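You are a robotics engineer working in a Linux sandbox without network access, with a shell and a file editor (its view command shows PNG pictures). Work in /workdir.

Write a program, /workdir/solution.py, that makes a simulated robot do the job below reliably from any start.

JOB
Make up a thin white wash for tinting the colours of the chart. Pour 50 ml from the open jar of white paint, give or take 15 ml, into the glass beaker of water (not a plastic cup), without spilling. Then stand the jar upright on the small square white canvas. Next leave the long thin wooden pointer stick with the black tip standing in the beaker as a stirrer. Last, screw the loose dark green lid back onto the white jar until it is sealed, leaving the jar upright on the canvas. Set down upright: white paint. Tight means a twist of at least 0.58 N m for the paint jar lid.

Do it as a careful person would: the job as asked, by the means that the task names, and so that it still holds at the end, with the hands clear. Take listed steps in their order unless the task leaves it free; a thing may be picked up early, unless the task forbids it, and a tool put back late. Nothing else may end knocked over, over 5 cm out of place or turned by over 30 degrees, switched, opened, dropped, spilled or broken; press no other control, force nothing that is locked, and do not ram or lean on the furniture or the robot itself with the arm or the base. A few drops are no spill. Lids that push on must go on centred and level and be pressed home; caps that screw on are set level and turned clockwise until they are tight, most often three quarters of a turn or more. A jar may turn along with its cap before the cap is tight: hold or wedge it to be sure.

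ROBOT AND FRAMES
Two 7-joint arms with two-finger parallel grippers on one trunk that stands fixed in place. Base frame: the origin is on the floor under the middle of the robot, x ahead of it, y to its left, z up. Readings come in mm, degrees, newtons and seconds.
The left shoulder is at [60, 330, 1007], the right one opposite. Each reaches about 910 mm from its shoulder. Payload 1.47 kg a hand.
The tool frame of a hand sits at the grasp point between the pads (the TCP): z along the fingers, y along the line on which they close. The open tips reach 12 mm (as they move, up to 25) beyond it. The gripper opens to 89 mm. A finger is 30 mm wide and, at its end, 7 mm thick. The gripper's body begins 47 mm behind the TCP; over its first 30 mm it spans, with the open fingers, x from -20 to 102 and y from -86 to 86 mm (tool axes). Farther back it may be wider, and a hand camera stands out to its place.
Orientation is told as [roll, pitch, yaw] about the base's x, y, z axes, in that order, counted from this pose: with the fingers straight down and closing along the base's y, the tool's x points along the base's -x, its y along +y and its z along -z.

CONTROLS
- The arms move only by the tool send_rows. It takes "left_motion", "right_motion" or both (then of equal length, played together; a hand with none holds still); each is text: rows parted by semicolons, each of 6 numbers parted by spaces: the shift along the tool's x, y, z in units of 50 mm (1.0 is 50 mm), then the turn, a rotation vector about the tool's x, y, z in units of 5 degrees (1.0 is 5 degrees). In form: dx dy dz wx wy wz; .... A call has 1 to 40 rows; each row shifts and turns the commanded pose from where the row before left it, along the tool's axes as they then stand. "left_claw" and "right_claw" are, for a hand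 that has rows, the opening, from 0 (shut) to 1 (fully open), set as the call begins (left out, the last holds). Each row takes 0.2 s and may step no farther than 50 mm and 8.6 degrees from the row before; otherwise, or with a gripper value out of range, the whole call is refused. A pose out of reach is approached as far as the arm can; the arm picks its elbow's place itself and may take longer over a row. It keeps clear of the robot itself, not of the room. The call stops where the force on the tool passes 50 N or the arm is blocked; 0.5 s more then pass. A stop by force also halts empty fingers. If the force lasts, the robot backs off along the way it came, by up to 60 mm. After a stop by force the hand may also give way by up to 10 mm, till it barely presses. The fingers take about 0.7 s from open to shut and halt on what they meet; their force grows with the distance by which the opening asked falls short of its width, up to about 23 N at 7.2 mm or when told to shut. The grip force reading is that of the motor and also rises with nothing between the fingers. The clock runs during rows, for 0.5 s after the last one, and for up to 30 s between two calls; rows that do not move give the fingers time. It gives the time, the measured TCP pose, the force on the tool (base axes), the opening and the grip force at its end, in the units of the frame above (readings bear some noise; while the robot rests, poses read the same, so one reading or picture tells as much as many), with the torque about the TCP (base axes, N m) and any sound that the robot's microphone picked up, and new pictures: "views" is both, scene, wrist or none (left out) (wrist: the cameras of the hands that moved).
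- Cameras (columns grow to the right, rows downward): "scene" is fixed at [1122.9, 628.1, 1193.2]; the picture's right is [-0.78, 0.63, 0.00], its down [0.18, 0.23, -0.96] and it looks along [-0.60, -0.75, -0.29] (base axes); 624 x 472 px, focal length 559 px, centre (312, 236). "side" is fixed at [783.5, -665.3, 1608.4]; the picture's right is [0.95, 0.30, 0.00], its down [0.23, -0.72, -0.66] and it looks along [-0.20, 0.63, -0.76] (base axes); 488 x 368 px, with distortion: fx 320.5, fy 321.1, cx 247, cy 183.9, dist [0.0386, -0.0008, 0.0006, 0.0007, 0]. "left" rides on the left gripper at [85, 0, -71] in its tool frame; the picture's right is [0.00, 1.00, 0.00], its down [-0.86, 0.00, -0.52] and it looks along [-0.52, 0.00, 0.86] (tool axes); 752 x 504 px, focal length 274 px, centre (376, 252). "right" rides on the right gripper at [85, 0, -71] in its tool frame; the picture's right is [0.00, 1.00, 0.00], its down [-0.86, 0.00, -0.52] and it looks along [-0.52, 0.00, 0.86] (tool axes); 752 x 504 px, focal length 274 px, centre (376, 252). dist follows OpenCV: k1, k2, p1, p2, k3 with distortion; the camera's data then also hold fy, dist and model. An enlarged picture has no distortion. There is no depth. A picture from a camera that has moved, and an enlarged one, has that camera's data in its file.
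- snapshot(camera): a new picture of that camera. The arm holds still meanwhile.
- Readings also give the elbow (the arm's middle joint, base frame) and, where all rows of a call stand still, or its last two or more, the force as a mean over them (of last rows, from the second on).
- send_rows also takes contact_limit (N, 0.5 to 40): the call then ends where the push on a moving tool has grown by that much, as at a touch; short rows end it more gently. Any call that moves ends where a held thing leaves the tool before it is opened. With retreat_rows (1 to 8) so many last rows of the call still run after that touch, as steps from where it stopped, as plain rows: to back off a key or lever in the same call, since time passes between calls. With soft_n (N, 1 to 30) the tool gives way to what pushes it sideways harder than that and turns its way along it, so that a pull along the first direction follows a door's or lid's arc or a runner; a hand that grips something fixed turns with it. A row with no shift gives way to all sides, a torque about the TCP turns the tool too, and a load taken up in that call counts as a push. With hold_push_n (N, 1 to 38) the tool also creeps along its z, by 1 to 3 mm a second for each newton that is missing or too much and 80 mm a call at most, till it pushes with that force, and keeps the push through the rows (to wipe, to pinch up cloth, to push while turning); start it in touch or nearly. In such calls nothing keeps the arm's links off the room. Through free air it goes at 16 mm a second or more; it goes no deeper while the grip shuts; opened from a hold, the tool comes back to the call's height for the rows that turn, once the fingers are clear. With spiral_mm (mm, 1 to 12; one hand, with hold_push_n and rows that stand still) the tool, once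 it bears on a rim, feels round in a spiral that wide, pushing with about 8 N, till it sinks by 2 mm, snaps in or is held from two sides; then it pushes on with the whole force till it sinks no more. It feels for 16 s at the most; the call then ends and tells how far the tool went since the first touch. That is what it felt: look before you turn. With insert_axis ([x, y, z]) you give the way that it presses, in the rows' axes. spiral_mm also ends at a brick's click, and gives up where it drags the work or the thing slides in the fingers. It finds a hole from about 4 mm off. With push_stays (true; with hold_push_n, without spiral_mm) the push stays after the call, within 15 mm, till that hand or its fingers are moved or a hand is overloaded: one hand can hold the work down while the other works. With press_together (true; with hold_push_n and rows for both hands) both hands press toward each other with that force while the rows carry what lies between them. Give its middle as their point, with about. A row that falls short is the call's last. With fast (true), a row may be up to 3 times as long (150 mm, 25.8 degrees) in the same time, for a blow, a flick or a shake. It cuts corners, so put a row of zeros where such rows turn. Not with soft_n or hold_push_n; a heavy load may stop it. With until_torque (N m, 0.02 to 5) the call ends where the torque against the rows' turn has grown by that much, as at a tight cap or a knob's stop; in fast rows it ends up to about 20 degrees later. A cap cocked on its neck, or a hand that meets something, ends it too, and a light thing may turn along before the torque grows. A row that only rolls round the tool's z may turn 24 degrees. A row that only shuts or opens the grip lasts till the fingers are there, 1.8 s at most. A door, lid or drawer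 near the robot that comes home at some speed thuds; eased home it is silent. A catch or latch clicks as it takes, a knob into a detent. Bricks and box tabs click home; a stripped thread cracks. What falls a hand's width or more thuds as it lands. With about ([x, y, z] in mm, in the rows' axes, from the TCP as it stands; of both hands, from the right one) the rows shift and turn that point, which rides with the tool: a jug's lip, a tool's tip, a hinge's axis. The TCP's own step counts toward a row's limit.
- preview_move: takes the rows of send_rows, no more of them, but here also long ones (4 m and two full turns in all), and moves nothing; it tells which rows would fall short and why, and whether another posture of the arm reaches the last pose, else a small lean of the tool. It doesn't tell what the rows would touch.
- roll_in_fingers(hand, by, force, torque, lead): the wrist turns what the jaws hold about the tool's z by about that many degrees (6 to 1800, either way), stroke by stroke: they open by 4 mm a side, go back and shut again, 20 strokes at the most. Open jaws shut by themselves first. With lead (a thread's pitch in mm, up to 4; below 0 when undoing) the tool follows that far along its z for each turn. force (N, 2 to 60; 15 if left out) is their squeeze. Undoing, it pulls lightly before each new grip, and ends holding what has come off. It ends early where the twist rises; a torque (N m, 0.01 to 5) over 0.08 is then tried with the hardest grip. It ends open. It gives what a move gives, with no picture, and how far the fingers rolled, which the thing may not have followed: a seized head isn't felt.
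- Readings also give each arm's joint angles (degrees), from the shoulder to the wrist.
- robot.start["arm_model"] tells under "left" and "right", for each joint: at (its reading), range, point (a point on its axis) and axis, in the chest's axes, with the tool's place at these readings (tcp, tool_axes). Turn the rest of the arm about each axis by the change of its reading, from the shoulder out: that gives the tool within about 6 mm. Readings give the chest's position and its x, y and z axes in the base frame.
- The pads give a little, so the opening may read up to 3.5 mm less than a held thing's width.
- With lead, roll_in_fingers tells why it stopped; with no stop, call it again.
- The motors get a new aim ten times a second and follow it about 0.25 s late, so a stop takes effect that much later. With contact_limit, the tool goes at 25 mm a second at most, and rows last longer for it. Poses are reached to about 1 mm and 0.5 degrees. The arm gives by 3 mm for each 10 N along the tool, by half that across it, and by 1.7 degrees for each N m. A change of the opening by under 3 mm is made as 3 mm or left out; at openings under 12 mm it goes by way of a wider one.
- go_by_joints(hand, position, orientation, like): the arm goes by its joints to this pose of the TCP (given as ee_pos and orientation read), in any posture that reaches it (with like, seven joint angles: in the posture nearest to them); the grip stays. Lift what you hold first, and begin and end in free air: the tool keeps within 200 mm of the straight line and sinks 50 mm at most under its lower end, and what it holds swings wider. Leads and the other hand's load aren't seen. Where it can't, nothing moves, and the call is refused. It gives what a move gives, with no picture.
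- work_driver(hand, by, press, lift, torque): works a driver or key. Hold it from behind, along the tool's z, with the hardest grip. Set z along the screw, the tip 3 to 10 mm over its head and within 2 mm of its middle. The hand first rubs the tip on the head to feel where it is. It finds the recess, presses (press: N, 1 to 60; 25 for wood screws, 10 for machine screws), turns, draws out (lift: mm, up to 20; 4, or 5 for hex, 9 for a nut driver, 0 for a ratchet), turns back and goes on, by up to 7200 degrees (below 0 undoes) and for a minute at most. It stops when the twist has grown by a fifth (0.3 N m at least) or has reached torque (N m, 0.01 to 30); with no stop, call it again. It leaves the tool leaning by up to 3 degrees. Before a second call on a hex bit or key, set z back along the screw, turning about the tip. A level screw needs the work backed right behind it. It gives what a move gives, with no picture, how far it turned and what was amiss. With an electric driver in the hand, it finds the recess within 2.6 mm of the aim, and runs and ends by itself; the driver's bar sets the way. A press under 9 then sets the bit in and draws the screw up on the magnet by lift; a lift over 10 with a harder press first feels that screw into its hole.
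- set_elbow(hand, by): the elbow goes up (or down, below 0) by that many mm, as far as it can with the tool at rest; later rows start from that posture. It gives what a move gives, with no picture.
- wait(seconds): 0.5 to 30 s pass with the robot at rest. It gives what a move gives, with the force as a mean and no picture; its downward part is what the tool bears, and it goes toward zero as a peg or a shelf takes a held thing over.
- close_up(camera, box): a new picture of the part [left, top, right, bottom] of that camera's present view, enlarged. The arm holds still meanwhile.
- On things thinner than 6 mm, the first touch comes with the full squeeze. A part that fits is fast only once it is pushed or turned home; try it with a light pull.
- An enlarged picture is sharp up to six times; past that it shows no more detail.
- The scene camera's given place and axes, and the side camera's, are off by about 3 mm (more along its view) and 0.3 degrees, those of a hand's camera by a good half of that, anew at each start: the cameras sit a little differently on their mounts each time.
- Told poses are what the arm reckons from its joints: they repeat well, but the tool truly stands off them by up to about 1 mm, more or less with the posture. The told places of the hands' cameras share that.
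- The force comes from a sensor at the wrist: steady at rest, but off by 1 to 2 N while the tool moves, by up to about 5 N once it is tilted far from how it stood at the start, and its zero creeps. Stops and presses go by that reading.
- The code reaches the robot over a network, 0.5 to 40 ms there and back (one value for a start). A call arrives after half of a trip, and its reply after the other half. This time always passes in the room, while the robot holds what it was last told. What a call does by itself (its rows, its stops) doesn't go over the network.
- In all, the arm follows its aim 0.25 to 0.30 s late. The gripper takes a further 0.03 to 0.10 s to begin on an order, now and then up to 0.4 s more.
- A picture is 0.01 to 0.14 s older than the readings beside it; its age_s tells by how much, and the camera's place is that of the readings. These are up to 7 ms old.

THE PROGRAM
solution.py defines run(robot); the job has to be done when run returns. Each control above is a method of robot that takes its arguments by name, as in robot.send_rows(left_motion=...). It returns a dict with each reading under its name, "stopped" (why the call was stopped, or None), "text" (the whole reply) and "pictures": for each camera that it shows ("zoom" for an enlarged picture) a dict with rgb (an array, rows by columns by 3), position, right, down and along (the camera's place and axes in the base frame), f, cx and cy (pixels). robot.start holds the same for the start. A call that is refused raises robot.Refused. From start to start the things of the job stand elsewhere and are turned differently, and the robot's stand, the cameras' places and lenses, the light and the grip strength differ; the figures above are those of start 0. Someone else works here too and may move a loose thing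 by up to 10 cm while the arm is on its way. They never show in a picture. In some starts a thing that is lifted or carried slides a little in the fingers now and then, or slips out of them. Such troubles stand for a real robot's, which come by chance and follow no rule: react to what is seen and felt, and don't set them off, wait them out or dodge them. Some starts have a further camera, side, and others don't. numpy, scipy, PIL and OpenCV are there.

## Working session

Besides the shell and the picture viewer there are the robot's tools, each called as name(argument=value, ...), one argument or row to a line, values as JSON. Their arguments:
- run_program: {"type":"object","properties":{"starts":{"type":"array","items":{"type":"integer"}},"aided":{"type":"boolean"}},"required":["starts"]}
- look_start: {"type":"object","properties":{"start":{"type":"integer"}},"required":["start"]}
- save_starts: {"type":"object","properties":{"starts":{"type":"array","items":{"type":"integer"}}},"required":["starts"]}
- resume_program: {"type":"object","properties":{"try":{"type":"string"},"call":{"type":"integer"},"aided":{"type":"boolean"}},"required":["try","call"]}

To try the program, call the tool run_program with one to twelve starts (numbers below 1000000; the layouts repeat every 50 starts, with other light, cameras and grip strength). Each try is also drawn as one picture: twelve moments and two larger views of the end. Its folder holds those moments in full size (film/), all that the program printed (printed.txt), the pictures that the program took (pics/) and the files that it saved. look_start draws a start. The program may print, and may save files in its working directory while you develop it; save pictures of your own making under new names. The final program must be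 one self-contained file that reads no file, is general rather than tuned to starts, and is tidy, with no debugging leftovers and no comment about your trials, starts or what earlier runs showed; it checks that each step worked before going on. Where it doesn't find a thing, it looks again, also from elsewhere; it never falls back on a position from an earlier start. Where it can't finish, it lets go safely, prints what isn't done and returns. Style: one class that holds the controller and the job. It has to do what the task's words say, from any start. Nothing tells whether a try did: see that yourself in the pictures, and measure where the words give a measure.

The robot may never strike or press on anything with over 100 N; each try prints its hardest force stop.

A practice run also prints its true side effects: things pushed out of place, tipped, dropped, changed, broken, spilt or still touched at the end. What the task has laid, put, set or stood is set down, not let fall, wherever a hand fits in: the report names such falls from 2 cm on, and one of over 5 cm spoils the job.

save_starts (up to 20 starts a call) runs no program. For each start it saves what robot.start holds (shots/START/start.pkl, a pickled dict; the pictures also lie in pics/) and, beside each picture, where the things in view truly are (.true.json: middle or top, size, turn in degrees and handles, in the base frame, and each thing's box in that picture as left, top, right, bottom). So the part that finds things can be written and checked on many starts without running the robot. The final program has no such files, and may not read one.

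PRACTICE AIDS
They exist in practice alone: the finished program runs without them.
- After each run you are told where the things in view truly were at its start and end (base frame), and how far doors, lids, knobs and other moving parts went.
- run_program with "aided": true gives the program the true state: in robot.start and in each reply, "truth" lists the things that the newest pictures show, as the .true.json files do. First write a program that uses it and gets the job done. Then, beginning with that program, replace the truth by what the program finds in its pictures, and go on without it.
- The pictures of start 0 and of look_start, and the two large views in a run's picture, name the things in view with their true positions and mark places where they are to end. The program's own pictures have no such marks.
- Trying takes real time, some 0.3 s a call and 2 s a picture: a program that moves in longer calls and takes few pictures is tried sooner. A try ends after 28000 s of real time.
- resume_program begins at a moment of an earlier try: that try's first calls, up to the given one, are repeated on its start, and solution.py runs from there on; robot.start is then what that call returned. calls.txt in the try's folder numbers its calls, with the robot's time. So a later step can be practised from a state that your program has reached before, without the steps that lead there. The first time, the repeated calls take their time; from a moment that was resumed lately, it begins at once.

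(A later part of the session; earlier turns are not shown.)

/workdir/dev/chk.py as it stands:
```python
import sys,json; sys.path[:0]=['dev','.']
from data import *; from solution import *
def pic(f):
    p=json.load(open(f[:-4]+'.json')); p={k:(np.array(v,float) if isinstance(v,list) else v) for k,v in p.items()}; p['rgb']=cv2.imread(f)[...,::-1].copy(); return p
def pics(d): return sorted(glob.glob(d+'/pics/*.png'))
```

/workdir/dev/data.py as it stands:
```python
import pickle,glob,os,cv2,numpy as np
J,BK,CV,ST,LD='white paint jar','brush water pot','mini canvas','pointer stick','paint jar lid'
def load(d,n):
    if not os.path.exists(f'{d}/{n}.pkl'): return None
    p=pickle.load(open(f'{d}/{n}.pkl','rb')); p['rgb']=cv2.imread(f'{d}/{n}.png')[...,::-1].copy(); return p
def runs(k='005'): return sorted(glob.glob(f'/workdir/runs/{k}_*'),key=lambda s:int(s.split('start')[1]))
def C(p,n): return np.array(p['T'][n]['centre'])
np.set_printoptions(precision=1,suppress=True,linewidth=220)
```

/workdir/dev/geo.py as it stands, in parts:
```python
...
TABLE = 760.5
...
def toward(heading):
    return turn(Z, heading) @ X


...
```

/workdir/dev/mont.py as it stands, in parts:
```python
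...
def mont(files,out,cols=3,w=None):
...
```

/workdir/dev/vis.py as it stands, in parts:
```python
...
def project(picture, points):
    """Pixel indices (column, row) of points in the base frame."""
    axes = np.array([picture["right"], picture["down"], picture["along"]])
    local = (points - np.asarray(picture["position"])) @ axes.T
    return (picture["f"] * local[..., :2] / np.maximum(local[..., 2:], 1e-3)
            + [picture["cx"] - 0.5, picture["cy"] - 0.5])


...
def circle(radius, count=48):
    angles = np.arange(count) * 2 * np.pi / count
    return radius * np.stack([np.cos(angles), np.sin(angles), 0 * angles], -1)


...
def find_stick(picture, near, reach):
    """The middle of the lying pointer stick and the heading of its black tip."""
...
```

```bash
cd /workdir; sed -n 360,700p dev/job.py; cat dev/dbg.py
```

```text
                self.dose(beaker, weight)
            finally:
                if self.tilt:
                    self.tip_jar(beaker, 0, 5)
            self.withdraw("right")
        if self.poured < DOSE - 10:
            raise RuntimeError(f"only {self.poured:.0f} ml of paint are in the beaker")

    # ---- step 2: the jar onto the canvas

    def shortfall(self, place):
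        """The shift that brings a jar at this place within reach of both hands."""
        shift = np.zeros(3)
        for hand, reach in JAR_REACH.items():
            out = at_height(place + shift - self.shoulder[hand], 0)
            shift += limited(out, reach) - out
        return shift

    def draw_canvas(self, canvas):
        """Slides the canvas under the right fingertips till both hands reach it."""
        shift, arm = self.shortfall(canvas), heading_of(canvas - self.shoulder["right"])
        way, axes = shift / np.linalg.norm(shift), facing(arm, 55)
        self.travel("right", canvas - 60 * toward(arm) + 150 * Z, axes)
        canvas, _ = self.confirm("canvas", "right", canvas, 120)
        touch = canvas + 15 * way - axes @ FINGERTIP_CORNER
        self.move("right", touch + 12 * Z, axes, claw=0.45)
        if not self.lower("right", touch - 8 * Z, axes):
            raise RuntimeError("the fingers did not meet the canvas")
        if self.canvas_home is None:
            self.canvas_home = canvas
        end = self.aim["right"][0] + shift + 12 * way
        self.follow("right", self.line("right", end, axes, 5),
                    hold_push_n=4, insert_axis=(axes.T @ -Z).tolist())
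        self.move("right", end + 30 * Z, axes)
        self.withdraw("right")

    def stand_jar(self):
        for _ in range(3):
            canvas, _ = self.search("canvas", "right", CANVAS_TOP)
            foot = canvas + self.shortfall(canvas)
            if apart(foot, canvas) <= 14:
                break
            self.draw_canvas(canvas)
        else:
            raise RuntimeError("the canvas does not come within reach")
        heading = heading_of(foot - self.shoulder["left"]) + 9  # as the left hand will hold it
        hand = "left"
        if not (self.trail[hand] and self.reaches_jar(hand, foot, heading)):
            self.put_back(hand)
            hand = "right"
            self.take_jar(hand)
        self.carry(hand, *self.jar_pose(foot + 120 * Z, heading))

        watcher = OTHER[hand]
        self.travel(watcher, *SIDE_POSTS[watcher])
        self.track_mouth(hand)
        seen = self.confirm("canvas", watcher, canvas, 130)
        self.move(hand, *self.jar_pose(foot + 22 * Z, heading), step=20)
        if canvas_support(self.look(watcher, canvas, 130), *seen) < 0.3 \
                or not self.lower(hand, *self.jar_pose(foot - 8 * Z, heading)):
            self.move(hand, *self.jar_pose(foot + 120 * Z, heading), step=20)
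            raise RuntimeError("the canvas is not under the jar")
        self.withdraw(hand)
        self.park(watcher)
        self.jar, self.jar_heading = self.confirm("jar", "right", foot, 130)[0], heading

    # ---- step 3: the stirrer

    def take_stick(self):
        def pose(height):
            place = middle + (STICK_LENGTH / 2 + HELD_TIP[0]) * toward(yaw)
            return at_height(place, TABLE + height), facing(yaw + 180, 90)

        middle, yaw = self.search("stick", "left")
        self.travel("left", *pose(140))
        middle, yaw = self.confirm("stick", "left", middle, 250)
        self.move("left", *pose(70), claw=0.4)
        self.confirm("stick", "left", middle, 250)
        self.move("left", *pose(34))
        self.lower("left", *pose(21))
        self.move("left", *pose(self.aim["left"][0][2] - TABLE + 2.5))
        self.grasp("left", "stick", 4, 10)
        self.carry("left", *pose(170))

    def swing(self, hand, heading):
        """Turns a hand that points down to a heading, the way round that its wrist allows."""
        place, axes = self.aim[hand]
        arm = heading_of(place - self.shoulder[hand])
        for angle in np.linspace(wrap(heading_of(axes[:, 0]) - arm), wrap(heading - arm), 3)[1:]:
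            self.carry(hand, place, facing(arm + angle, 90))

    def stirrer_stands(self, beaker):
        self.travel("left", LOOKOUTS["left"][0] + 70 * X, facing(0, 30))
        support = stirrer_support(self.look("left", beaker + 30 * X + 130 * Z, 170), beaker)
        self.park("left")
        return support > 0.65

    def add_stirrer(self):
        def pose(tip, lean):
            axes = facing(heading, lean)
            return tip - axes @ HELD_TIP, axes

        beaker, _ = self.search("beaker", "left")
        if self.stirrer_stands(beaker):
            return
        heading = heading_of(beaker - self.shoulder["left"])
        self.take_stick()
        self.swing("left", heading)
        self.carry("left", *pose(beaker - 180 * toward(heading + 40) + 135 * Z, 20))
        beaker, _ = self.confirm("beaker", "left", beaker, 110)
        self.carry("left", *pose(beaker + 130 * Z, 20))
        self.trail["left"].append(self.aim["left"])
        if self.lower("left", *pose(beaker - 12 * toward(heading) + 50 * Z, 23)):
            raise RuntimeError("the stick did not go into the beaker")
        self.lower("left", *pose(beaker - 22 * toward(heading) - 8 * Z, 25), force=2.5)
        self.follow("left", [], claw=0.4, rest=3)
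        self.withdraw("left")
        if not self.stirrer_stands(beaker):
            raise RuntimeError("the stick does not stand in the beaker")

    # ---- step 4: the lid

    def lift_lid(self):
        """Lifts the lid by its very middle. Returns the hand, and whether the lid is upside down."""
        lid, _ = self.search("lid", "right", TABLE + LID_HEIGHT)
        hand = "right" if lid[1] < 50 else "left"
        arm, away = heading_of(lid - self.shoulder[hand]), heading_of(lid - self.jar)
        swing = np.clip(wrap(away - arm), -155, 155)  # the gripper's narrow side is toward the jar
        axes, crosswise = facing(arm + swing, 90), facing(arm + swing - np.copysign(90, swing), 90)
        self.travel(hand, at_height(lid, CLEAR_HEIGHT), axes)
        lid, _ = self.confirm("lid", hand, lid, 110)
        overturned = lid_is_overturned(self.look(hand, lid, 70), lid)
        self.move(hand, lid + 24 * Z, axes)
        if self.lower(hand, lid + 1.5 * Z, axes):
            raise RuntimeError("the fingers did not get down round the lid")
        self.grasp(hand, "lid", 64, 72)
        if apart(lid, self.jar) < TURNING_ROOM:
            clear = at_height(self.jar + TURNING_ROOM * toward(away), lid[2])
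            for stop in (lid + 6 * Z, clear + 6 * Z, clear + 1.5 * Z):
                self.move(hand, stop, axes, step=15)
            lid = clear

        # The fingers centre the lid only along the line on which they close, so they close twice.
        self.release(hand)
        self.move(hand, lid + 1.5 * Z, crosswise)
        self.grasp(hand, "lid", 64, 72)
        self.carry(hand, at_height(lid, CLEAR_HEIGHT), crosswise, step=18)
        return hand, overturned

    def pass_lid(self, giver):
        """Hands the lid over, fingertips to fingertips, so that the other hand has its far side."""
        def pose(hand, gap, tilt):
            side = np.sign(self.shoulder[hand][1])
            return MEETING + side * gap * Y, turn(X, -side * tilt) @ facing(45, 90)

        taker = OTHER[giver]
        self.carry(giver, *pose(giver, 12, 0))
        self.carry(giver, *pose(giver, 12, 90))
        self.travel(taker, *pose(taker, 190, 0))
        self.move(taker, *pose(taker, 90, 90))
        self.move(taker, *pose(taker, 12, 90), step=12)
        self.grasp(taker, "lid", 64, 72)
        self.release(giver)
        self.move(giver, *pose(giver, 90, 90))
        self.move(giver, *pose(giver, 190, 0))
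        self.park(giver)
        self.move(taker, *pose(taker, 12, 0))

    def take_lid(self):
        """Gets the lid into the right hand, top up, laying it down anew if need be."""
        for _ in range(3):
            hand, overturned = self.lift_lid()
            if hand == "right" and not overturned:
                return
            self.swing(hand, 45)
            if overturned:
                self.pass_lid(hand)
                hand = OTHER[hand]
            self.trail[hand] = [(at_height(MEETING, height), facing(45, 90))
                                for height in (TABLE + LID_HEIGHT, TABLE + 45, CLEAR_HEIGHT)]
            self.put_back(hand)
        raise RuntimeError("the lid does not lie top up")

    def twist(self, angle, **options):
        """Turns the right hand clockwise about its own axis. True if the twist ended that."""
        place, axes = self.aim["right"]
        angles = np.linspace(0, angle, int(abs(angle) / 6) + 2)[1:]
        stopped = self.follow("right", [(place, turn(Z, -each) @ axes) for each in angles], **options)
        self.lid_turn += wrap(heading_of(axes[:, 0]) - heading_of(self.pose("right")[1][:, 0]))
        return stopped

    def start_lid(self):
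        """Sets the lid on the jar's neck and turns it into the thread."""
        self.take_lid()
        heading = self.jar_heading + 120
        axes = facing(heading, 90)
        self.swing("right", heading)
        self.carry("right", at_height(self.jar - 62 * toward(heading), CLEAR_HEIGHT), axes)

        # Lid and mouth are measured in one picture, so the camera's error drops out.
        picture, (place, _) = self.look("right"), self.pose("right")
        lid, lid_score = fit(partial(lid_support, picture), place - 5 * Z, (10, 6, 10), (2, 2, 2), 0.25)
        mouth, mouth_score = fit(partial(mouth_support, picture), self.jar + JAR_HEIGHT * Z,
                                 (16, 16, 8), (2, 2, 2), 0.25)
        if lid_score < 0.22 or mouth_score < 0.4:
            raise RuntimeError("the lid or the jar's mouth is not where it should be")
        seated = place + mouth + 5.5 * Z - lid
        self.carry("right", seated + 42 * Z, axes)
        for aim in (seated, *(seated + circle(1.7, 6))):
            self.move("right", aim + 23 * Z, axes, rest=1)
            if self.lower("right", aim - 10 * Z, axes, 6) and self.pose("right")[0][2] < aim[2] + 6:
                break
        else:
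            raise RuntimeError("the lid did not go onto the neck")
        self.trail["right"] = []
        self.jar, self.lid_turn = at_height(self.pose("right")[0], CANVAS_TOP), 0.0
        self.follow("right", [], rest=3, hold_push_n=10)
        self.twist(130, hold_push_n=10)
        self.release("right")
        self.move("right", at_height(self.jar, CLEAR_HEIGHT), self.aim["right"][1])

    def hold_jar(self):
        """Takes the jar's body between the level left fingers, with the tips if it is far."""
        way, axes = toward(self.jar_heading), facing(self.jar_heading, -2)
        short = max(18, apart(self.jar, self.shoulder["left"]) - LEVEL_REACH)
        place = self.jar - short * way + 60 * Z
        self.travel("left", place - 75 * way + 52 * Z, axes)
        self.move("left", place - 60 * way, axes)
        self.move("left", place, axes, step=12)
        self.grasp("left", "jar", 45, 86)

    def tighten_lid(self):
        """One stroke of the right hand while the left holds the jar. Returns the twist reached."""
        axes = facing(self.jar_heading + 70, 90)
        self.travel("right", at_height(self.jar, CLEAR_HEIGHT), axes)
        lid, _ = self.confirm("lid", "right", self.jar + CLOSED_HEIGHT * Z, 200)
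        if apart(lid, self.jar) > 6:
            self.jar = at_height(lid, CANVAS_TOP)
        grip = self.jar + (CLOSED_HEIGHT + 2.5) * Z
        self.move("right", grip + 22 * Z, axes)
        if self.lower("right", grip, axes):
            raise RuntimeError("the fingers did not get down round the lid")
        zero, last, torque = self.readings["right_torque"][2], 0.0, 0.0
        self.grasp("right", "lid", 64, 72)
        self.hold_jar()
        if self.twist(160, hold_push_n=6, until_torque=0.25):
            for _ in range(14):
                self.twist(2.5, rest=2)
                reading = self.readings["right_torque"][2] - zero
                torque, last = max(torque, min(last, reading)), reading  # a lone peak does not count
                if torque >= AIMED_TORQUE:
                    break
            self.twist(-2)
        self.release("left")
        self.release("right")
        self.withdraw("left")
        self.withdraw("right")
        return torque

    def close_jar(self):
        lid = self.sight("lid", "right", self.jar + CLOSED_HEIGHT * Z, 170, 60)
        if lid:
            self.jar = at_height(lid[0], CANVAS_TOP)
        else:
            self.jar, _ = self.search("jar", "right", CANVAS_TOP)
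            self.start_lid()
        self.lid_torque = self.tighten_lid()
        if self.lid_torque < 1.1 * SEALED_TORQUE:
            raise RuntimeError(f"the lid took a twist of only {self.lid_torque:.2f} N m")
        if self.lid_turn < 180:
            raise RuntimeError(f"the lid jammed after only {self.lid_turn:.0f} degrees")
        self.confirm("lid", "right", self.jar + CLOSED_HEIGHT * Z, 170)

    # ---- tidying up

    def push_canvas(self, canvas):
        """Pushes the canvas home by its edge, or by a corner that nests between the fingertips."""
        heading = heading_of(self.canvas_home - canvas)
        way, axes = toward(heading), facing(heading, 30)
        start = at_height(canvas - 88 * way, TABLE + 27)
        end = at_height(self.canvas_home - 70 * way, TABLE + 27)
        self.travel("right", start - 50 * way + 150 * Z, axes)
        self.move("right", start + 22 * Z, axes, claw=0.8)
        if self.lower("right", start, axes) or self.lower("right", end, axes, force=15):
            raise RuntimeError("something is in the way of the canvas")
        self.move("right", end - 25 * axes[:, 2], axes)
        self.withdraw("right")

    def return_canvas(self):
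        for _ in range(3):
            lid, _ = self.search("lid", "right", CANVAS_TOP + CLOSED_HEIGHT)
            canvas, _ = self.confirm("canvas under the jar", "right", at_height(lid, CANVAS_TOP), 130)
            if self.canvas_home is None or apart(canvas, self.canvas_home) < 36:
                return
            self.push_canvas(canvas)
        raise RuntimeError("the canvas does not go back to its place")

    # ---- the whole job

    def succeeds(self, action):
        try:
            action()
        except (RuntimeError, self.robot.Refused) as trouble:
            print(f"{action.__name__}: {trouble}")
            return False
        return True

    def clear_hands(self):
        """Sets down whatever is held and parks both arms, the empty one first."""
        for hand in sorted(OTHER, key=lambda hand: len(self.trail[hand])):
            self.put_back(hand)

    def attempt(self, step):
        for _ in range(TRIES):
            if self.succeeds(step):
                return True
            if not any(self.succeeds(self.clear_hands) for _ in range(3)):
                break
        return False

    def run(self):
        steps = {"bring the arms over the table": self.clear_hands,
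                 "pour the paint into the beaker": self.pour_paint,
                 "stand the jar on the canvas": self.stand_jar,
                 "stand the stick in the beaker": self.add_stirrer,
                 "screw the lid on": self.close_jar,
                 "leave the canvas, with the jar on it, in its place": self.return_canvas}
        for done, step in enumerate(steps.values()):
            if not self.attempt(step):
                print("Not done:", "; ".join(list(steps)[done:]))
                return
        if self.poured > DOSE + DOSE_TOLERANCE:
            print(f"Not done as asked: about {self.poured:.0f} ml of paint went into the beaker.")
        else:
            print(f"Done: about {self.poured:.0f} ml poured, the stirrer stands, and the lid took "
                  f"{self.lid_torque:.2f} N m after {self.lid_turn:.0f} degrees.")


def run(robot):
    WhiteWash(robot).run()


import pickle as _pk, time as _tm, traceback as _tb, sys as _sys
_F=[None]
def _r(x):
    if isinstance(x,np.ndarray): return np.round(x,1).tolist() if x.ndim<2 else 'h%.0f/d%.0f'%(heading_of(np.cross(Z,x[:,1])),np.degrees(np.arcsin(np.clip(-x[2,2],-1,1))))
    if isinstance(x,(float,np.floating)): return round(float(x),2)
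    if isinstance(x,tuple): return tuple(_r(v) for v in x)
    if isinstance(x,dict): return x.get('id','{}')
    return x
def _log(*a):
    w=_F[0]; print('%d %.1f'%(w.n,w.readings['t']),*[_r(x) for x in a],file=w.f,flush=True)
def _traced(f):
    def g(*a,**k):
        t=_tm.process_time(); r=f(*a,**k); _log('  SEE',f.__name__,tuple(a[:3]),'->',r,'%.1fs'%(_tm.process_time()-t)); return r
    return g
for _n in 'fit_canvas find_jar find_beaker find_canvas find_stick find_lid fit_held_mouth fit_rim read_level canvas_support stirrer_support lid_is_overturned'.split(): globals()[_n]=_traced(globals()[_n])
FINDERS={k:(globals()[v[0].__name__],)+v[1:] for k,v in FINDERS.items()}
_fit=fit
def fit(score,*a,**k):
    r=_fit(score,*a,**k)
    if _sys._getframe(1).f_code.co_name=='start_lid': _log('  SEE fit',score.func.__name__,r[0]-a[0],r[1])
    return r
class Dbg(WhiteWash):
    def __init__(s,robot):
        s.f=open('log.txt','w'); s.n=0; s.T={}; _F[0]=s; super().__init__(robot)
    def call(s,control,**a):
        s.n+=1; fr=_sys._getframe(1); names=[]
        while fr:
            if fr.f_code.co_name in WhiteWash.__dict__ and fr.f_code.co_name not in('run','attempt','succeeds','follow','look'): names.append(fr.f_code.co_name)
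            fr=fr.f_back
        rep=super().call(control,**a)
        h=a.get('hand') or ('left' if 'left_motion' in a else 'right' if 'right_motion' in a else None)
        if h:
            p,R=s.pose(h); _log('<'.join(names[:3]),h[0].upper(),p,R,'j',np.round(rep[h+'_joint angles']).astype(int),'F',rep[h+'_wrist_force'],rep[h+'_torque'],'w',rep[h+'_gripper_width'])
        ex=[l[:150] for l in rep['text'].split('\n') if not l.startswith(('left_','right_','chest','t:','taken','left joints','right joints')) and 'it has an f' not in l]
        if ex: _log('  TEXT',ex)
        for x in rep.get('truth',[]):
            n=x['name']
            if 'tape' not in n and not(n=='paint jar lid' and x['centre'][0]>850) and 'pictures' in rep and rep['pictures']:
                v=(x['centre'],x['yaw'],x['tilt'])
                if s.T.get(n)!=v: _log('  TRUTH',n,*v)
                s.T[n]=v
        return rep
    def look(s,hand,*a):
        p=super().look(hand,*a); p['id']='#%d'%s.n
        cv2.imwrite('im%03d.png'%s.n,p['rgb'][...,::-1]); _pk.dump({**{k:v for k,v in p.items() if k!='rgb'},'pose':s.pose(hand),'args':a},open('im%03d.pkl'%s.n,'wb'))
        return p
    def succeeds(s,action):
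        _log('STEP',action.__name__,'state',repr({k:_r(getattr(s,k)) for k in('water','poured','canvas_home','jar','jar_heading','lid_turn')}))
        def logged():
            try: action()
            except Exception as e: _log('TROUBLE',repr(e),_tb.format_exc().count('File')); raise
        logged.__name__=action.__name__
        return super().succeeds(logged)
_MODEL={'arm_model': {'left': {'at': [63.1, -23.16, -23.14, 109.53, -8.92, 91.92, -138.73], 'range': [[-175.0, 175.0], [-116.0, 118.0], [-175.0, 175.0], [-3.0, 181.0], [-175.0, 175.0], [-95.0, 178.0], [-175.0, 175.0]], 'point': [[60.0, 330.0, 0.0], [60.0, 330.0, 0.0], [7.9, 432.8, 269.4], [46.3, 402.5, 288.4], [309.3, 187.1, 376.4], [309.3, 187.1, 376.4], [366.4, 136.9, 279.4]], 'axis': [[0.0, 0.0, -1.0], [0.8918, 0.4524, 0.0], [0.1779, -0.3508, -0.9194], [0.6566, 0.7382, -0.1546], [-0.7503, 0.6603, -0.0335], [0.6606, 0.7507, 0.0004], [-0.0003, -0.0002, 1.0]], 'slides': [False, False, False, False, False, False, False], 'tcp': [366.4, 136.9, 129.6], 'tool_axes': [[-1.0, 0.0013, -0.0003], [0.0013, 1.0, 0.0002], [0.0003, 0.0002, -1.0]]}, 'right': {'at': [56.98, -23.59, -19.05, 106.52, -7.54, 95.91, -141.36], 'range': [[-175.0, 175.0], [-116.0, 118.0], [-175.0, 175.0], [-3.0, 181.0], [-175.0, 175.0], [-95.0, 178.0], [-175.0, 175.0]], 'point': [[60.0, -330.0, 0.0], [60.0, -330.0, 0.0], [-3.9, -428.3, 268.5], [35.3, -399.5, 288.4], [301.6, -199.6, 399.8], [301.6, -199.6, 399.8], [360.9, -152.2, 302.7]], 'axis': [[0.0, 0.0, 1.0], [-0.8385, 0.5449, 0.0], [-0.2181, -0.3356, 0.9164], [-0.6296, 0.7659, 0.1306], [0.7769, 0.6213, 0.1021], [-0.6245, 0.781, 0.0002], [-0.0007, -0.0004, -1.0]], 'slides': [False, False, False, False, False, False, False], 'tcp': [360.7, -152.2, 152.9], 'tool_axes': [[-1.0, -0.0002, 0.0007], [-0.0002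, 1.0, -0.0004], [-0.0007, -0.0004, -1.0]]}}, 'chest axes': [[1.0, -0.0002, 0.0], [0.0002, 1.0, 0.0], [0.0, 0.0, 1.0]], 'chest position': [-0.0, 0.1, 1006.9]}
class _Proxy:
    def __init__(s,r):
        s._r=r; st=dict(r.start); st.update(_MODEL); st['pictures']={}
        for h in OTHER:
            rep=r.snapshot(camera=h); st['pictures'][h]=rep['pictures'][h]
            st.update({k:v for k,v in rep.items() if k.startswith(('left_','right_'))})
        s.start=st
    def __getattr__(s,n): return getattr(s._r,n)
def plan(w): w.run()
def run(robot):
    t=_tm.time(); w=Dbg(_Proxy(robot) if robot.start['t']>1 else robot)
    try: plan(w)
    except Exception: _log('EXC',_tb.format_exc()); print('EXC')
    _log('END real',_tm.time()-t,'turn',w.lid_turn)
```

```bash
cd /workdir; ls runs/017_start45 runs/017_start45/pics | head -120; cat runs/017_start45/printed.txt; cat runs/017_start48/printed.txt; grep -n "" runs/017_start45/calls.txt | sed -n 95,200p | cut -c1-160
```

```text
runs/017_start45:
calls.txt
film
film.png
pics
printed.txt
solution.py

runs/017_start45/pics:
000_left.json
000_left.png
000_right.json
000_right.png
000_scene.json
000_scene.png
000_side.json
000_side.png
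006_zoom.json
006_zoom.png
007_zoom.json
007_zoom.png
008_zoom.json
008_zoom.png
009_zoom.json
009_zoom.png
012_zoom.json
012_zoom.png
014_zoom.json
014_zoom.png
018_left.json
018_left.png
024_left.json
024_left.png
028_zoom.json
028_zoom.png
030_left.json
030_left.png
033_left.json
033_left.png
035_zoom.json
035_zoom.png
039_zoom.json
039_zoom.png
040_left.json
040_left.png
042_zoom.json
042_zoom.png
043_left.json
043_left.png
045_zoom.json
045_zoom.png
046_left.json
046_left.png
048_zoom.json
048_zoom.png
049_left.json
049_left.png
052_zoom.json
052_zoom.png
053_left.json
053_left.png
055_zoom.json
055_zoom.png
056_left.json
056_left.png
058_zoom.json
058_zoom.png
059_left.json
059_left.png
062_zoom.json
062_zoom.png
063_left.json
063_left.png
065_zoom.json
065_zoom.png
066_left.json
066_left.png
068_zoom.json
068_zoom.png
069_left.json
069_left.png
072_zoom.json
072_zoom.png
073_left.json
073_left.png
075_zoom.json
075_zoom.png
077_left.json
077_left.png
080_zoom.json
080_zoom.png
086_zoom.json
086_zoom.png
087_zoom.json
087_zoom.png
091_left.json
091_left.png
092_zoom.json
092_zoom.png
094_zoom.json
094_zoom.png
103_zoom.json
103_zoom.png
104_zoom.json
104_zoom.png
105_zoom.json
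105_zoom.png
108_zoom.json
108_zoom.png
110_zoom.json
110_zoom.png
111_zoom.json
111_zoom.png
114_left.json
114_left.png
116_left.json
116_left.png
131_zoom.json
131_zoom.png
132_zoom.json
add_stirrer: stopped in row 12 (left hand): the held thing left the tool; the commanded pose is now the measured one
add_stirrer: the stick is not where it should be
add_stirrer: the stick is not where it should be
add_stirrer: the stick is not where it should be
add_stirrer: the stick is not where it should be
Not done: stand the stick in the beaker; screw the lid on; leave the canvas, with the jar on it, in its place
pour_paint: stopped in row 10 (left hand): the held thing left the tool; the commanded pose is now the measured one
add_stirrer: stopped in row 11 (left hand): the held thing left the tool; the commanded pose is now the measured one
add_stirrer: the stick is not where it should be
add_stirrer: the stick is not where it should be
add_stirrer: the stick is not where it should be
add_stirrer: the stick is not where it should be
Not done: stand the stick in the beaker; screw the lid on; leave the canvas, with the jar on it, in its place
95:95 104.4 s close_up
96:96 108.8 s go_by_joints
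97:97 108.8 s snapshot
98:98 110.4 s send_rows
99:99 110.5 s snapshot
100:100 111.9 s send_rows
101:101 113.8 s send_rows
102:102 114.5 s send_rows
103:103 115.7 s send_rows
104:104 117.8 s send_rows
105:105 121.7 s send_rows
106:106 125.7 s send_rows
107:107 128.4 s send_rows
108:108 129.2 s send_rows
109:109 130.5 s send_rows
110:110 132.7 s go_by_joints
111:111 132.7 s close_up
112:112 133.1 s close_up
113:113 136.4 s go_by_joints
114:114 136.4 s close_up
115:115 139.5 s go_by_joints
116:116 139.5 s close_up
117:117 140.3 s close_up
118:118 140.6 s close_up
119:119 142.2 s close_up
120:120 144.5 s go_by_joints
121:121 144.5 s close_up
122:122 145.3 s close_up
123:123 145.6 s close_up
124:124 147.6 s close_up
125:125 149.9 s go_by_joints
126:126 149.9 s close_up
127:127 150.5 s close_up
128:128 150.7 s close_up
129:129 152.8 s close_up
130:130 155.5 s go_by_joints
131:131 155.5 s snapshot
132:132 157.2 s send_rows
133:133 158.5 s send_rows
134:134 159.8 s send_rows
135:135 162.7 s go_by_joints
136:136 163.4 s send_rows
137:137 163.4 s close_up
138:138 163.8 s close_up
139:139 167.1 s go_by_joints
140:140 167.1 s close_up
141:141 170.2 s go_by_joints
142:142 170.2 s close_up
143:143 171.1 s close_up
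144:144 171.2 s close_up
145:145 173.5 s close_up
146:146 175.1 s go_by_joints
147:147 175.2 s close_up
148:148 176.0 s close_up
149:149 176.2 s close_up
150:150 178.1 s close_up
151:151 179.8 s go_by_joints
152:152 179.8 s close_up
153:153 180.4 s close_up
154:154 180.6 s close_up
155:155 182.7 s close_up
156:156 185.3 s go_by_joints
157:157 185.3 s snapshot
158:158 186.2 s send_rows
159:159 187.6 s send_rows
160:160 188.9 s send_rows
161:161 191.8 s go_by_joints
162:162 192.5 s send_rows
163:163 192.5 s close_up
164:164 192.9 s close_up
165:165 196.2 s go_by_joints
166:166 196.2 s close_up
167:167 199.4 s go_by_joints
168:168 199.4 s close_up
169:169 200.2 s close_up
170:170 200.4 s close_up
171:171 202.1 s close_up
172:172 204.4 s go_by_joints
173:173 204.4 s close_up
174:174 205.0 s close_up
175:175 205.2 s close_up
176:176 207.4 s close_up
177:177 209.7 s go_by_joints
178:178 209.7 s close_up
179:179 210.5 s close_up
180:180 210.7 s close_up
181:181 212.8 s close_up
182:182 215.5 s go_by_joints
183:183 215.5 s snapshot
184:184 216.4 s send_rows
185:185 217.7 s send_rows
186:186 219.2 s send_rows
187:187 222.1 s go_by_joints
188:188 222.8 s send_rows
189:189 222.8 s close_up
190:190 223.2 s close_up
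191:191 226.4 s go_by_joints
192:192 226.4 s close_up
193:193 229.6 s go_by_joints
194:194 229.6 s close_up
195:195 230.2 s close_up
196:196 230.4 s close_up
197:197 232.7 s close_up
198:198 234.2 s go_by_joints
199:199 234.2 s close_up
200:200 235.0 s close_up
```

```bash
cd /workdir; ls runs/017_start45/pics/*.png | sed -n 48,80p | xargs -n1 basename | tr '\n' ' '; echo; ls runs/017_start48/pics/*.png | tail -30 | xargs -n1 basename | tr '\n' ' '; cat dev/mont.py
```

```text
104_zoom.png 105_zoom.png 108_zoom.png 110_zoom.png 111_zoom.png 114_left.png 116_left.png 131_zoom.png 132_zoom.png 135_zoom.png 137_zoom.png 138_zoom.png 139_zoom.png 140_zoom.png 143_zoom.png 144_zoom.png 145_zoom.png 146_zoom.png 148_zoom.png 149_zoom.png 150_zoom.png 151_zoom.png 154_left.png 161_zoom.png 162_zoom.png 164_zoom.png 166_zoom.png 167_zoom.png 168_zoom.png 169_zoom.png 172_zoom.png 173_zoom.png 174_zoom.png 
197_zoom.png 198_zoom.png 200_zoom.png 203_zoom.png 204_zoom.png 205_zoom.png 206_zoom.png 208_zoom.png 209_zoom.png 212_left.png 219_zoom.png 220_zoom.png 222_zoom.png 224_zoom.png 225_zoom.png 226_zoom.png 227_zoom.png 230_zoom.png 231_zoom.png 234_left.png 241_zoom.png 242_zoom.png 244_zoom.png 246_zoom.png 247_zoom.png 248_zoom.png 249_zoom.png 251_zoom.png 252_zoom.png 256_left.png import sys,cv2,numpy as np
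def mont(files,out,cols=3,w=None):
    ims=[cv2.imread(f) if isinstance(f,str) else f for f in files]
    w=w or max(i.shape[1] for i in ims)
    ims=[cv2.resize(i,(w,int(i.shape[0]*w/i.shape[1])),interpolation=cv2.INTER_AREA if w<i.shape[1] else cv2.INTER_CUBIC) for i in ims]
    h=max(i.shape[0] for i in ims)
    rows=(len(ims)+cols-1)//cols
    M=np.zeros((rows*h,cols*w,3),np.uint8)
    for k,i in enumerate(ims):
        M[k//cols*h:k//cols*h+i.shape[0],k%cols*w:(k%cols+1)*w]=i
        if isinstance(files[k],str): cv2.putText(M,files[k][-34:],(k%cols*w+3,k//cols*h+12),0,0.4,(0,255,255),1)
    cv2.imwrite(out,M)
if __name__=='__main__':
    mont(sys.argv[4:],sys.argv[1],int(sys.argv[2]),int(sys.argv[3]) or None)
```

View /workdir/runs/017_start45/film.png

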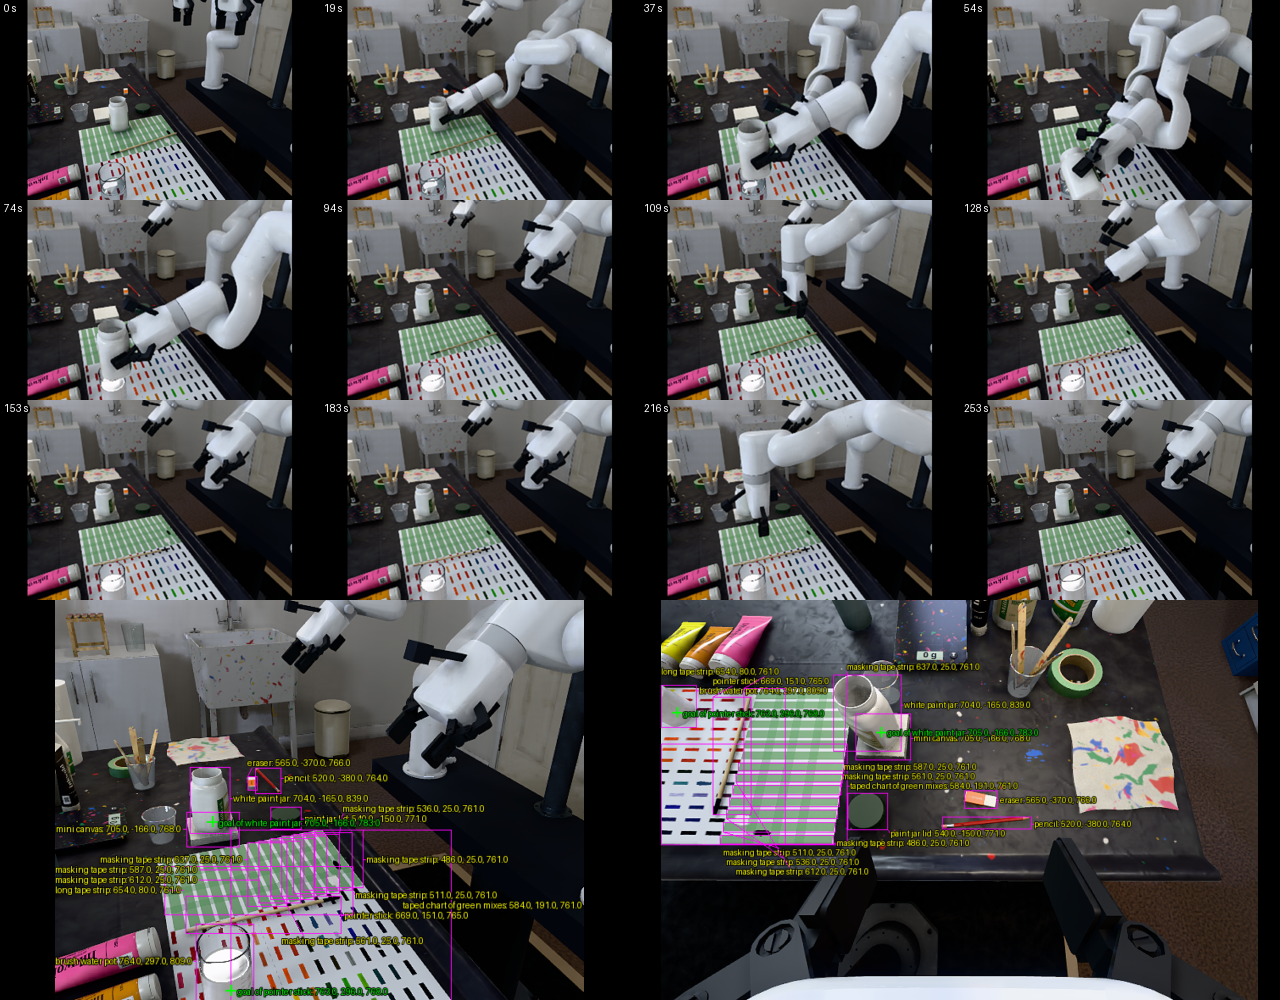

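```bash
cd /workdir; cat > dev/s1.py <<'E'
exec(open('dev/chk.py').read())
import sys
ims=[]
for d,fs,true in (('runs/017_start45',['150_zoom','151_zoom','154_left'],(669,151,179)),('runs/017_start48',['208_zoom','209_zoom','212_left'],(648,195,-175))):
    near=np.array([*true[:2],TABLE])
    for f in fs:
        p=pic(f'{d}/pics/{f}.png')
        for reach in (24,70):
            r=find_stick(p,near,reach); print(d,f,reach,np.round(r[0],1),round(r[1],1),round(r[2],3))
        im=p['rgb'][...,::-1].copy()
        for s in (-134,134):
            u=project(p,r[0]+s*toward(r[1])); cv2.circle(im,tuple(int(x) for x in u),4,(0,0,255) if s>0 else (255,0,0),1)
        ims.append(im)
from mont import mont
mont(ims,'v/a.png',3,640)
E
python3 dev/s1.py
```

```text
runs/017_start45 150_zoom 24 [664.5 149.7 764.5] 177.8 0.789
runs/017_start45 150_zoom 70 [664.5 149.7 764.5] 177.8 0.789
runs/017_start45 151_zoom 24 [665.  149.2 764.5] 177.8 0.79
runs/017_start45 151_zoom 70 [665.  149.2 764.5] 177.8 0.79
runs/017_start45 154_left 24 [666.  150.  764.5] 178.5 0.718
runs/017_start45 154_left 70 [666.  150.  764.5] 178.5 0.718
runs/017_start48 208_zoom 24 [648.5 195.5 764.5] -175.2 0.763
runs/017_start48 208_zoom 70 [648.5 195.5 764.5] -175.2 0.763
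runs/017_start48 209_zoom 24 [646.5 195.  764.5] -175.5 0.787
runs/017_start48 209_zoom 70 [646.5 195.  764.5] -175.5 0.787
runs/017_start48 212_left 24 [644.5 195.2 764.5] -175.5 0.746
runs/017_start48 212_left 70 [652.  269.5 764.5] -91.5 0.752
```

View /workdir/v/a.png

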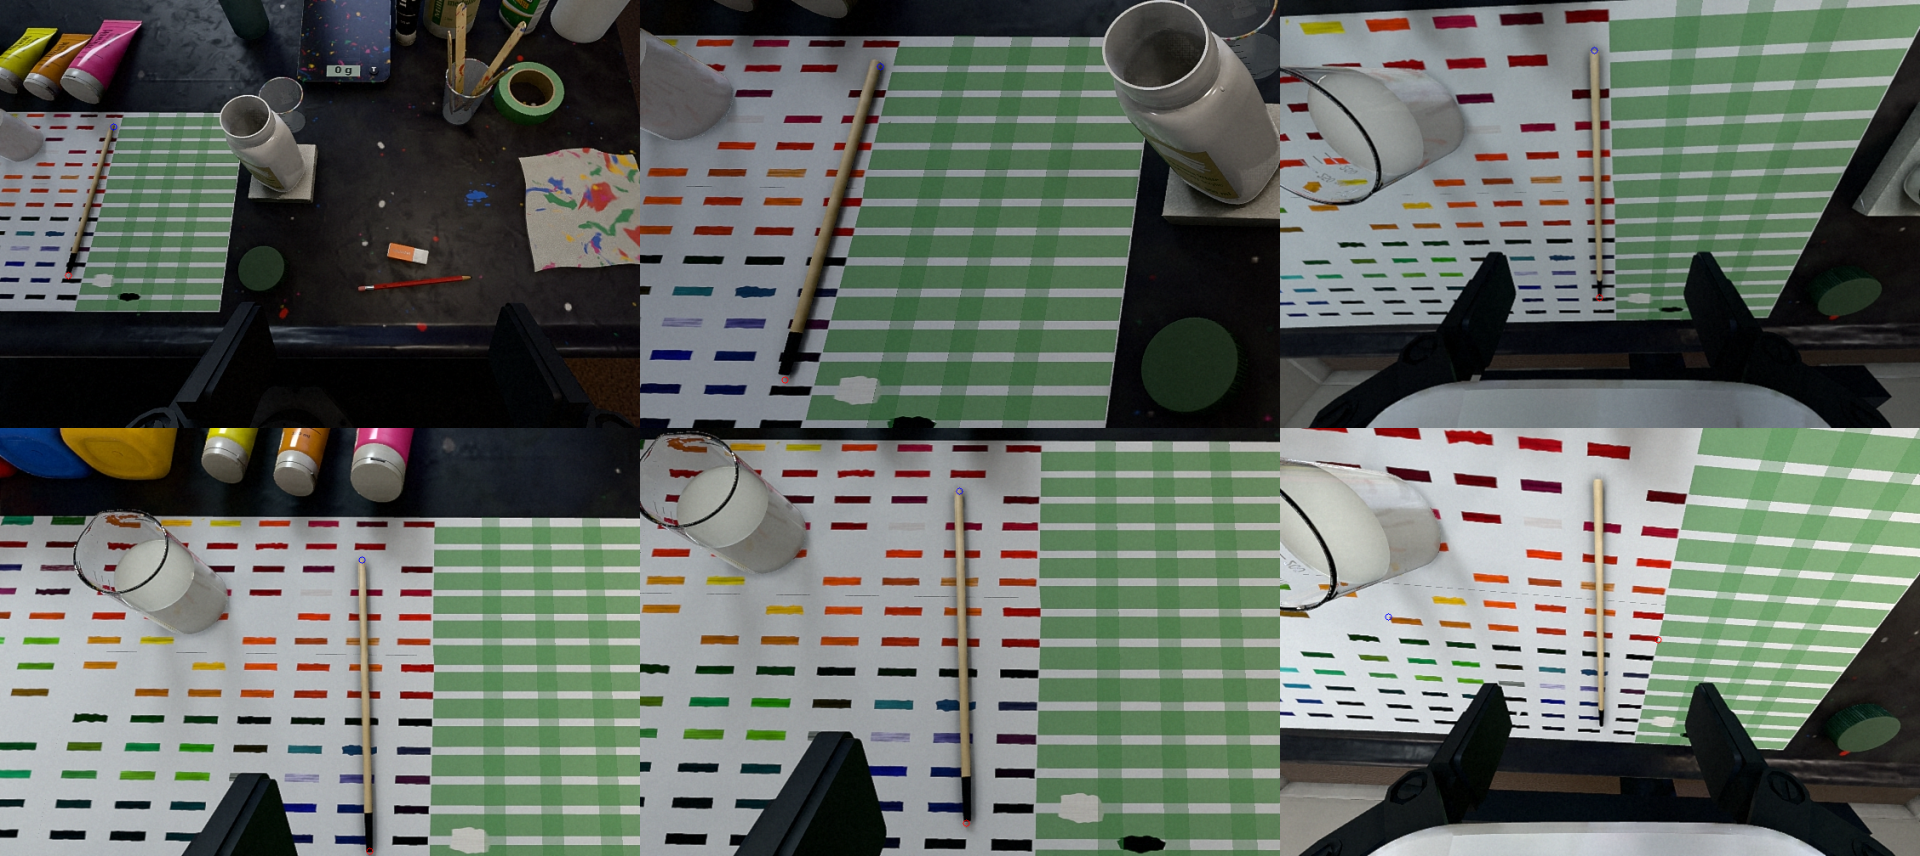

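```bash
cd /workdir; cat dev/data.py; ls shots | tr '\n' ' '; ls runs | tr '\n' ' '; grep -l find_stick runs/*/log.txt | wc -l; grep -h find_stick runs/015_start31/log.txt; nproc; cat dev/p2.py dev/p3.py dev/sm.py dev/lg.sh
```

```text
import pickle,glob,os,cv2,numpy as np
J,BK,CV,ST,LD='white paint jar','brush water pot','mini canvas','pointer stick','paint jar lid'
def load(d,n):
    if not os.path.exists(f'{d}/{n}.pkl'): return None
    p=pickle.load(open(f'{d}/{n}.pkl','rb')); p['rgb']=cv2.imread(f'{d}/{n}.png')[...,::-1].copy(); return p
def runs(k='005'): return sorted(glob.glob(f'/workdir/runs/{k}_*'),key=lambda s:int(s.split('start')[1]))
def C(p,n): return np.array(p['T'][n]['centre'])
np.set_printoptions(precision=1,suppress=True,linewidth=220)
0 1 10 11 12 13 14 15 16 17 18 19 2 3 4 5 6 7 8 9 002_start3 003_start1 004_start13 004_start2 005_start0 005_start10 005_start13 005_start14 005_start16 005_start17 005_start3 005_start4 005_start5 005_start7 005_start8 005_start9 006_start0 006_start13 006_start14 006_start3 006_start9 007_start0 007_start13 007_start3 007_start5 008_start0 009_start51 009_start52 009_start53 009_start54 009_start56 009_start58 009_start59 009_start60 009_start63 009_start64 010_start60 011_start65 011_start66 011_start67 011_start68 012_start20 012_start21 012_start22 012_start23 012_start24 012_start25 012_start26 012_start27 012_start28 012_start29 013_start23 013_start29 014_start53 014_start61 014_start72 014_start73 014_start79 015_start30 015_start31 015_start32 015_start33 015_start34 015_start35 015_start36 015_start37 015_start38 015_start39 016_start36 016_start38 016_start63 017_start40 017_start41 017_start42 017_start43 017_start44 017_start45 017_start46 017_start47 017_start48 017_start49 28
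2
def plan(w):
    place,axes=w.aim['right']; c=at_height((688.0,-209.2),0)
    for off in ((1,-.6),(0,2.5),(-3,0),(2.5,2.5),(0,0)):
        p=c+[*off,0]
        w.move('right',at_height(w.aim['right'][0],940),axes); w.move('right',p+933*Z,axes,rest=1)
        w.lower('right',p+900*Z,axes,5)
        w.succeeds(lambda: w.follow('right',[],rest=3,hold_push_n=10,spiral_mm=4))
        print(w.readings['text'][:0],[l for l in w.readings['text'].split('\n') if not l.startswith(('left','right','chest','t:'))])
    w.move('right',at_height(w.aim['right'][0],950),axes)
def plan(w):
    fired=set()
    def once(name,cond,after=False):
        f=getattr(w,name)
        def g(*a,**k):
            r=f(*a,**k)
            if name not in fired and cond(): fired.add(name); raise RuntimeError('test fault in '+name)
            return r
        setattr(w,name,g)
    once('view_beaker',lambda:w.poured>14)
    once('lower',lambda:w.jar is not None and 4<w.width('left')<10 and w.aim['left'][0][2]>900)
    once('hold_jar',lambda:True)
    w.run()
import sys,re,glob,numpy as np
for d in sorted(glob.glob(f'/workdir/runs/{sys.argv[1]}_*'),key=lambda s:int(s.split('start')[1])):
    L=open(d+'/log.txt').read(); o=[]
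    for n in 'jar beaker canvas stick lid'.split():
        v=sorted(float(x) for x in re.findall(r'SEE find_%s .*, (-?[0-9.]+)\) [0-9.]+s'%n,L)); o.append(n[:3]+' '+' '.join('%.2f'%x for x in v[:3]).replace('0.','.'))
    f=lambda p:' '.join(re.findall(p,L))
    hm=[float(x) for x in re.findall(r'fit_held_mouth .*, ([0-9.]+)\) ',L)]
    print(d.split('start')[1],' | '.join(o),'| held',min(hm or [0]),'cs',f(r'canvas_support .*-> ([0-9.]+)'),'stir',f(r'stirrer_support .*-> ([0-9.]+)'))
    lv=[float(x) for x in re.findall(r'read_level .*-> ([0-9.]+)',L)]
    if lv: print('   level',lv[0],[round((x-lv[0])*3.39) for x in lv[1:]])
    print('   fits',f(r'fit (?:lid|mouth)_support (.*)').replace(', ',','),'z',f(r'lower<start_lid.* R \[.*?, .*?, (.*?)\]'))
    print('   torque',' '.join(re.findall(r'twist<tighten.*, (-?[0-9.]+)\] w',L)).replace('0.','.'),'|',f(r'END (.*)'))
#!/bin/bash
# compact view of a log: lg.sh run from to
sed -n "${2:-1},${3:-9999}p" /workdir/runs/$1/log.txt | sed -E 's/^([0-9]+) [0-9.]+ /\1 /; s/, /,/g; s/<[a-z_]+<[a-z_]+ / /; s/the force on the tool changed.*/touch/; s/-?0\.0([],])/0\1/g' | cut -c1-170grep: runs/015_start31/log.txt: No such file or directory
```

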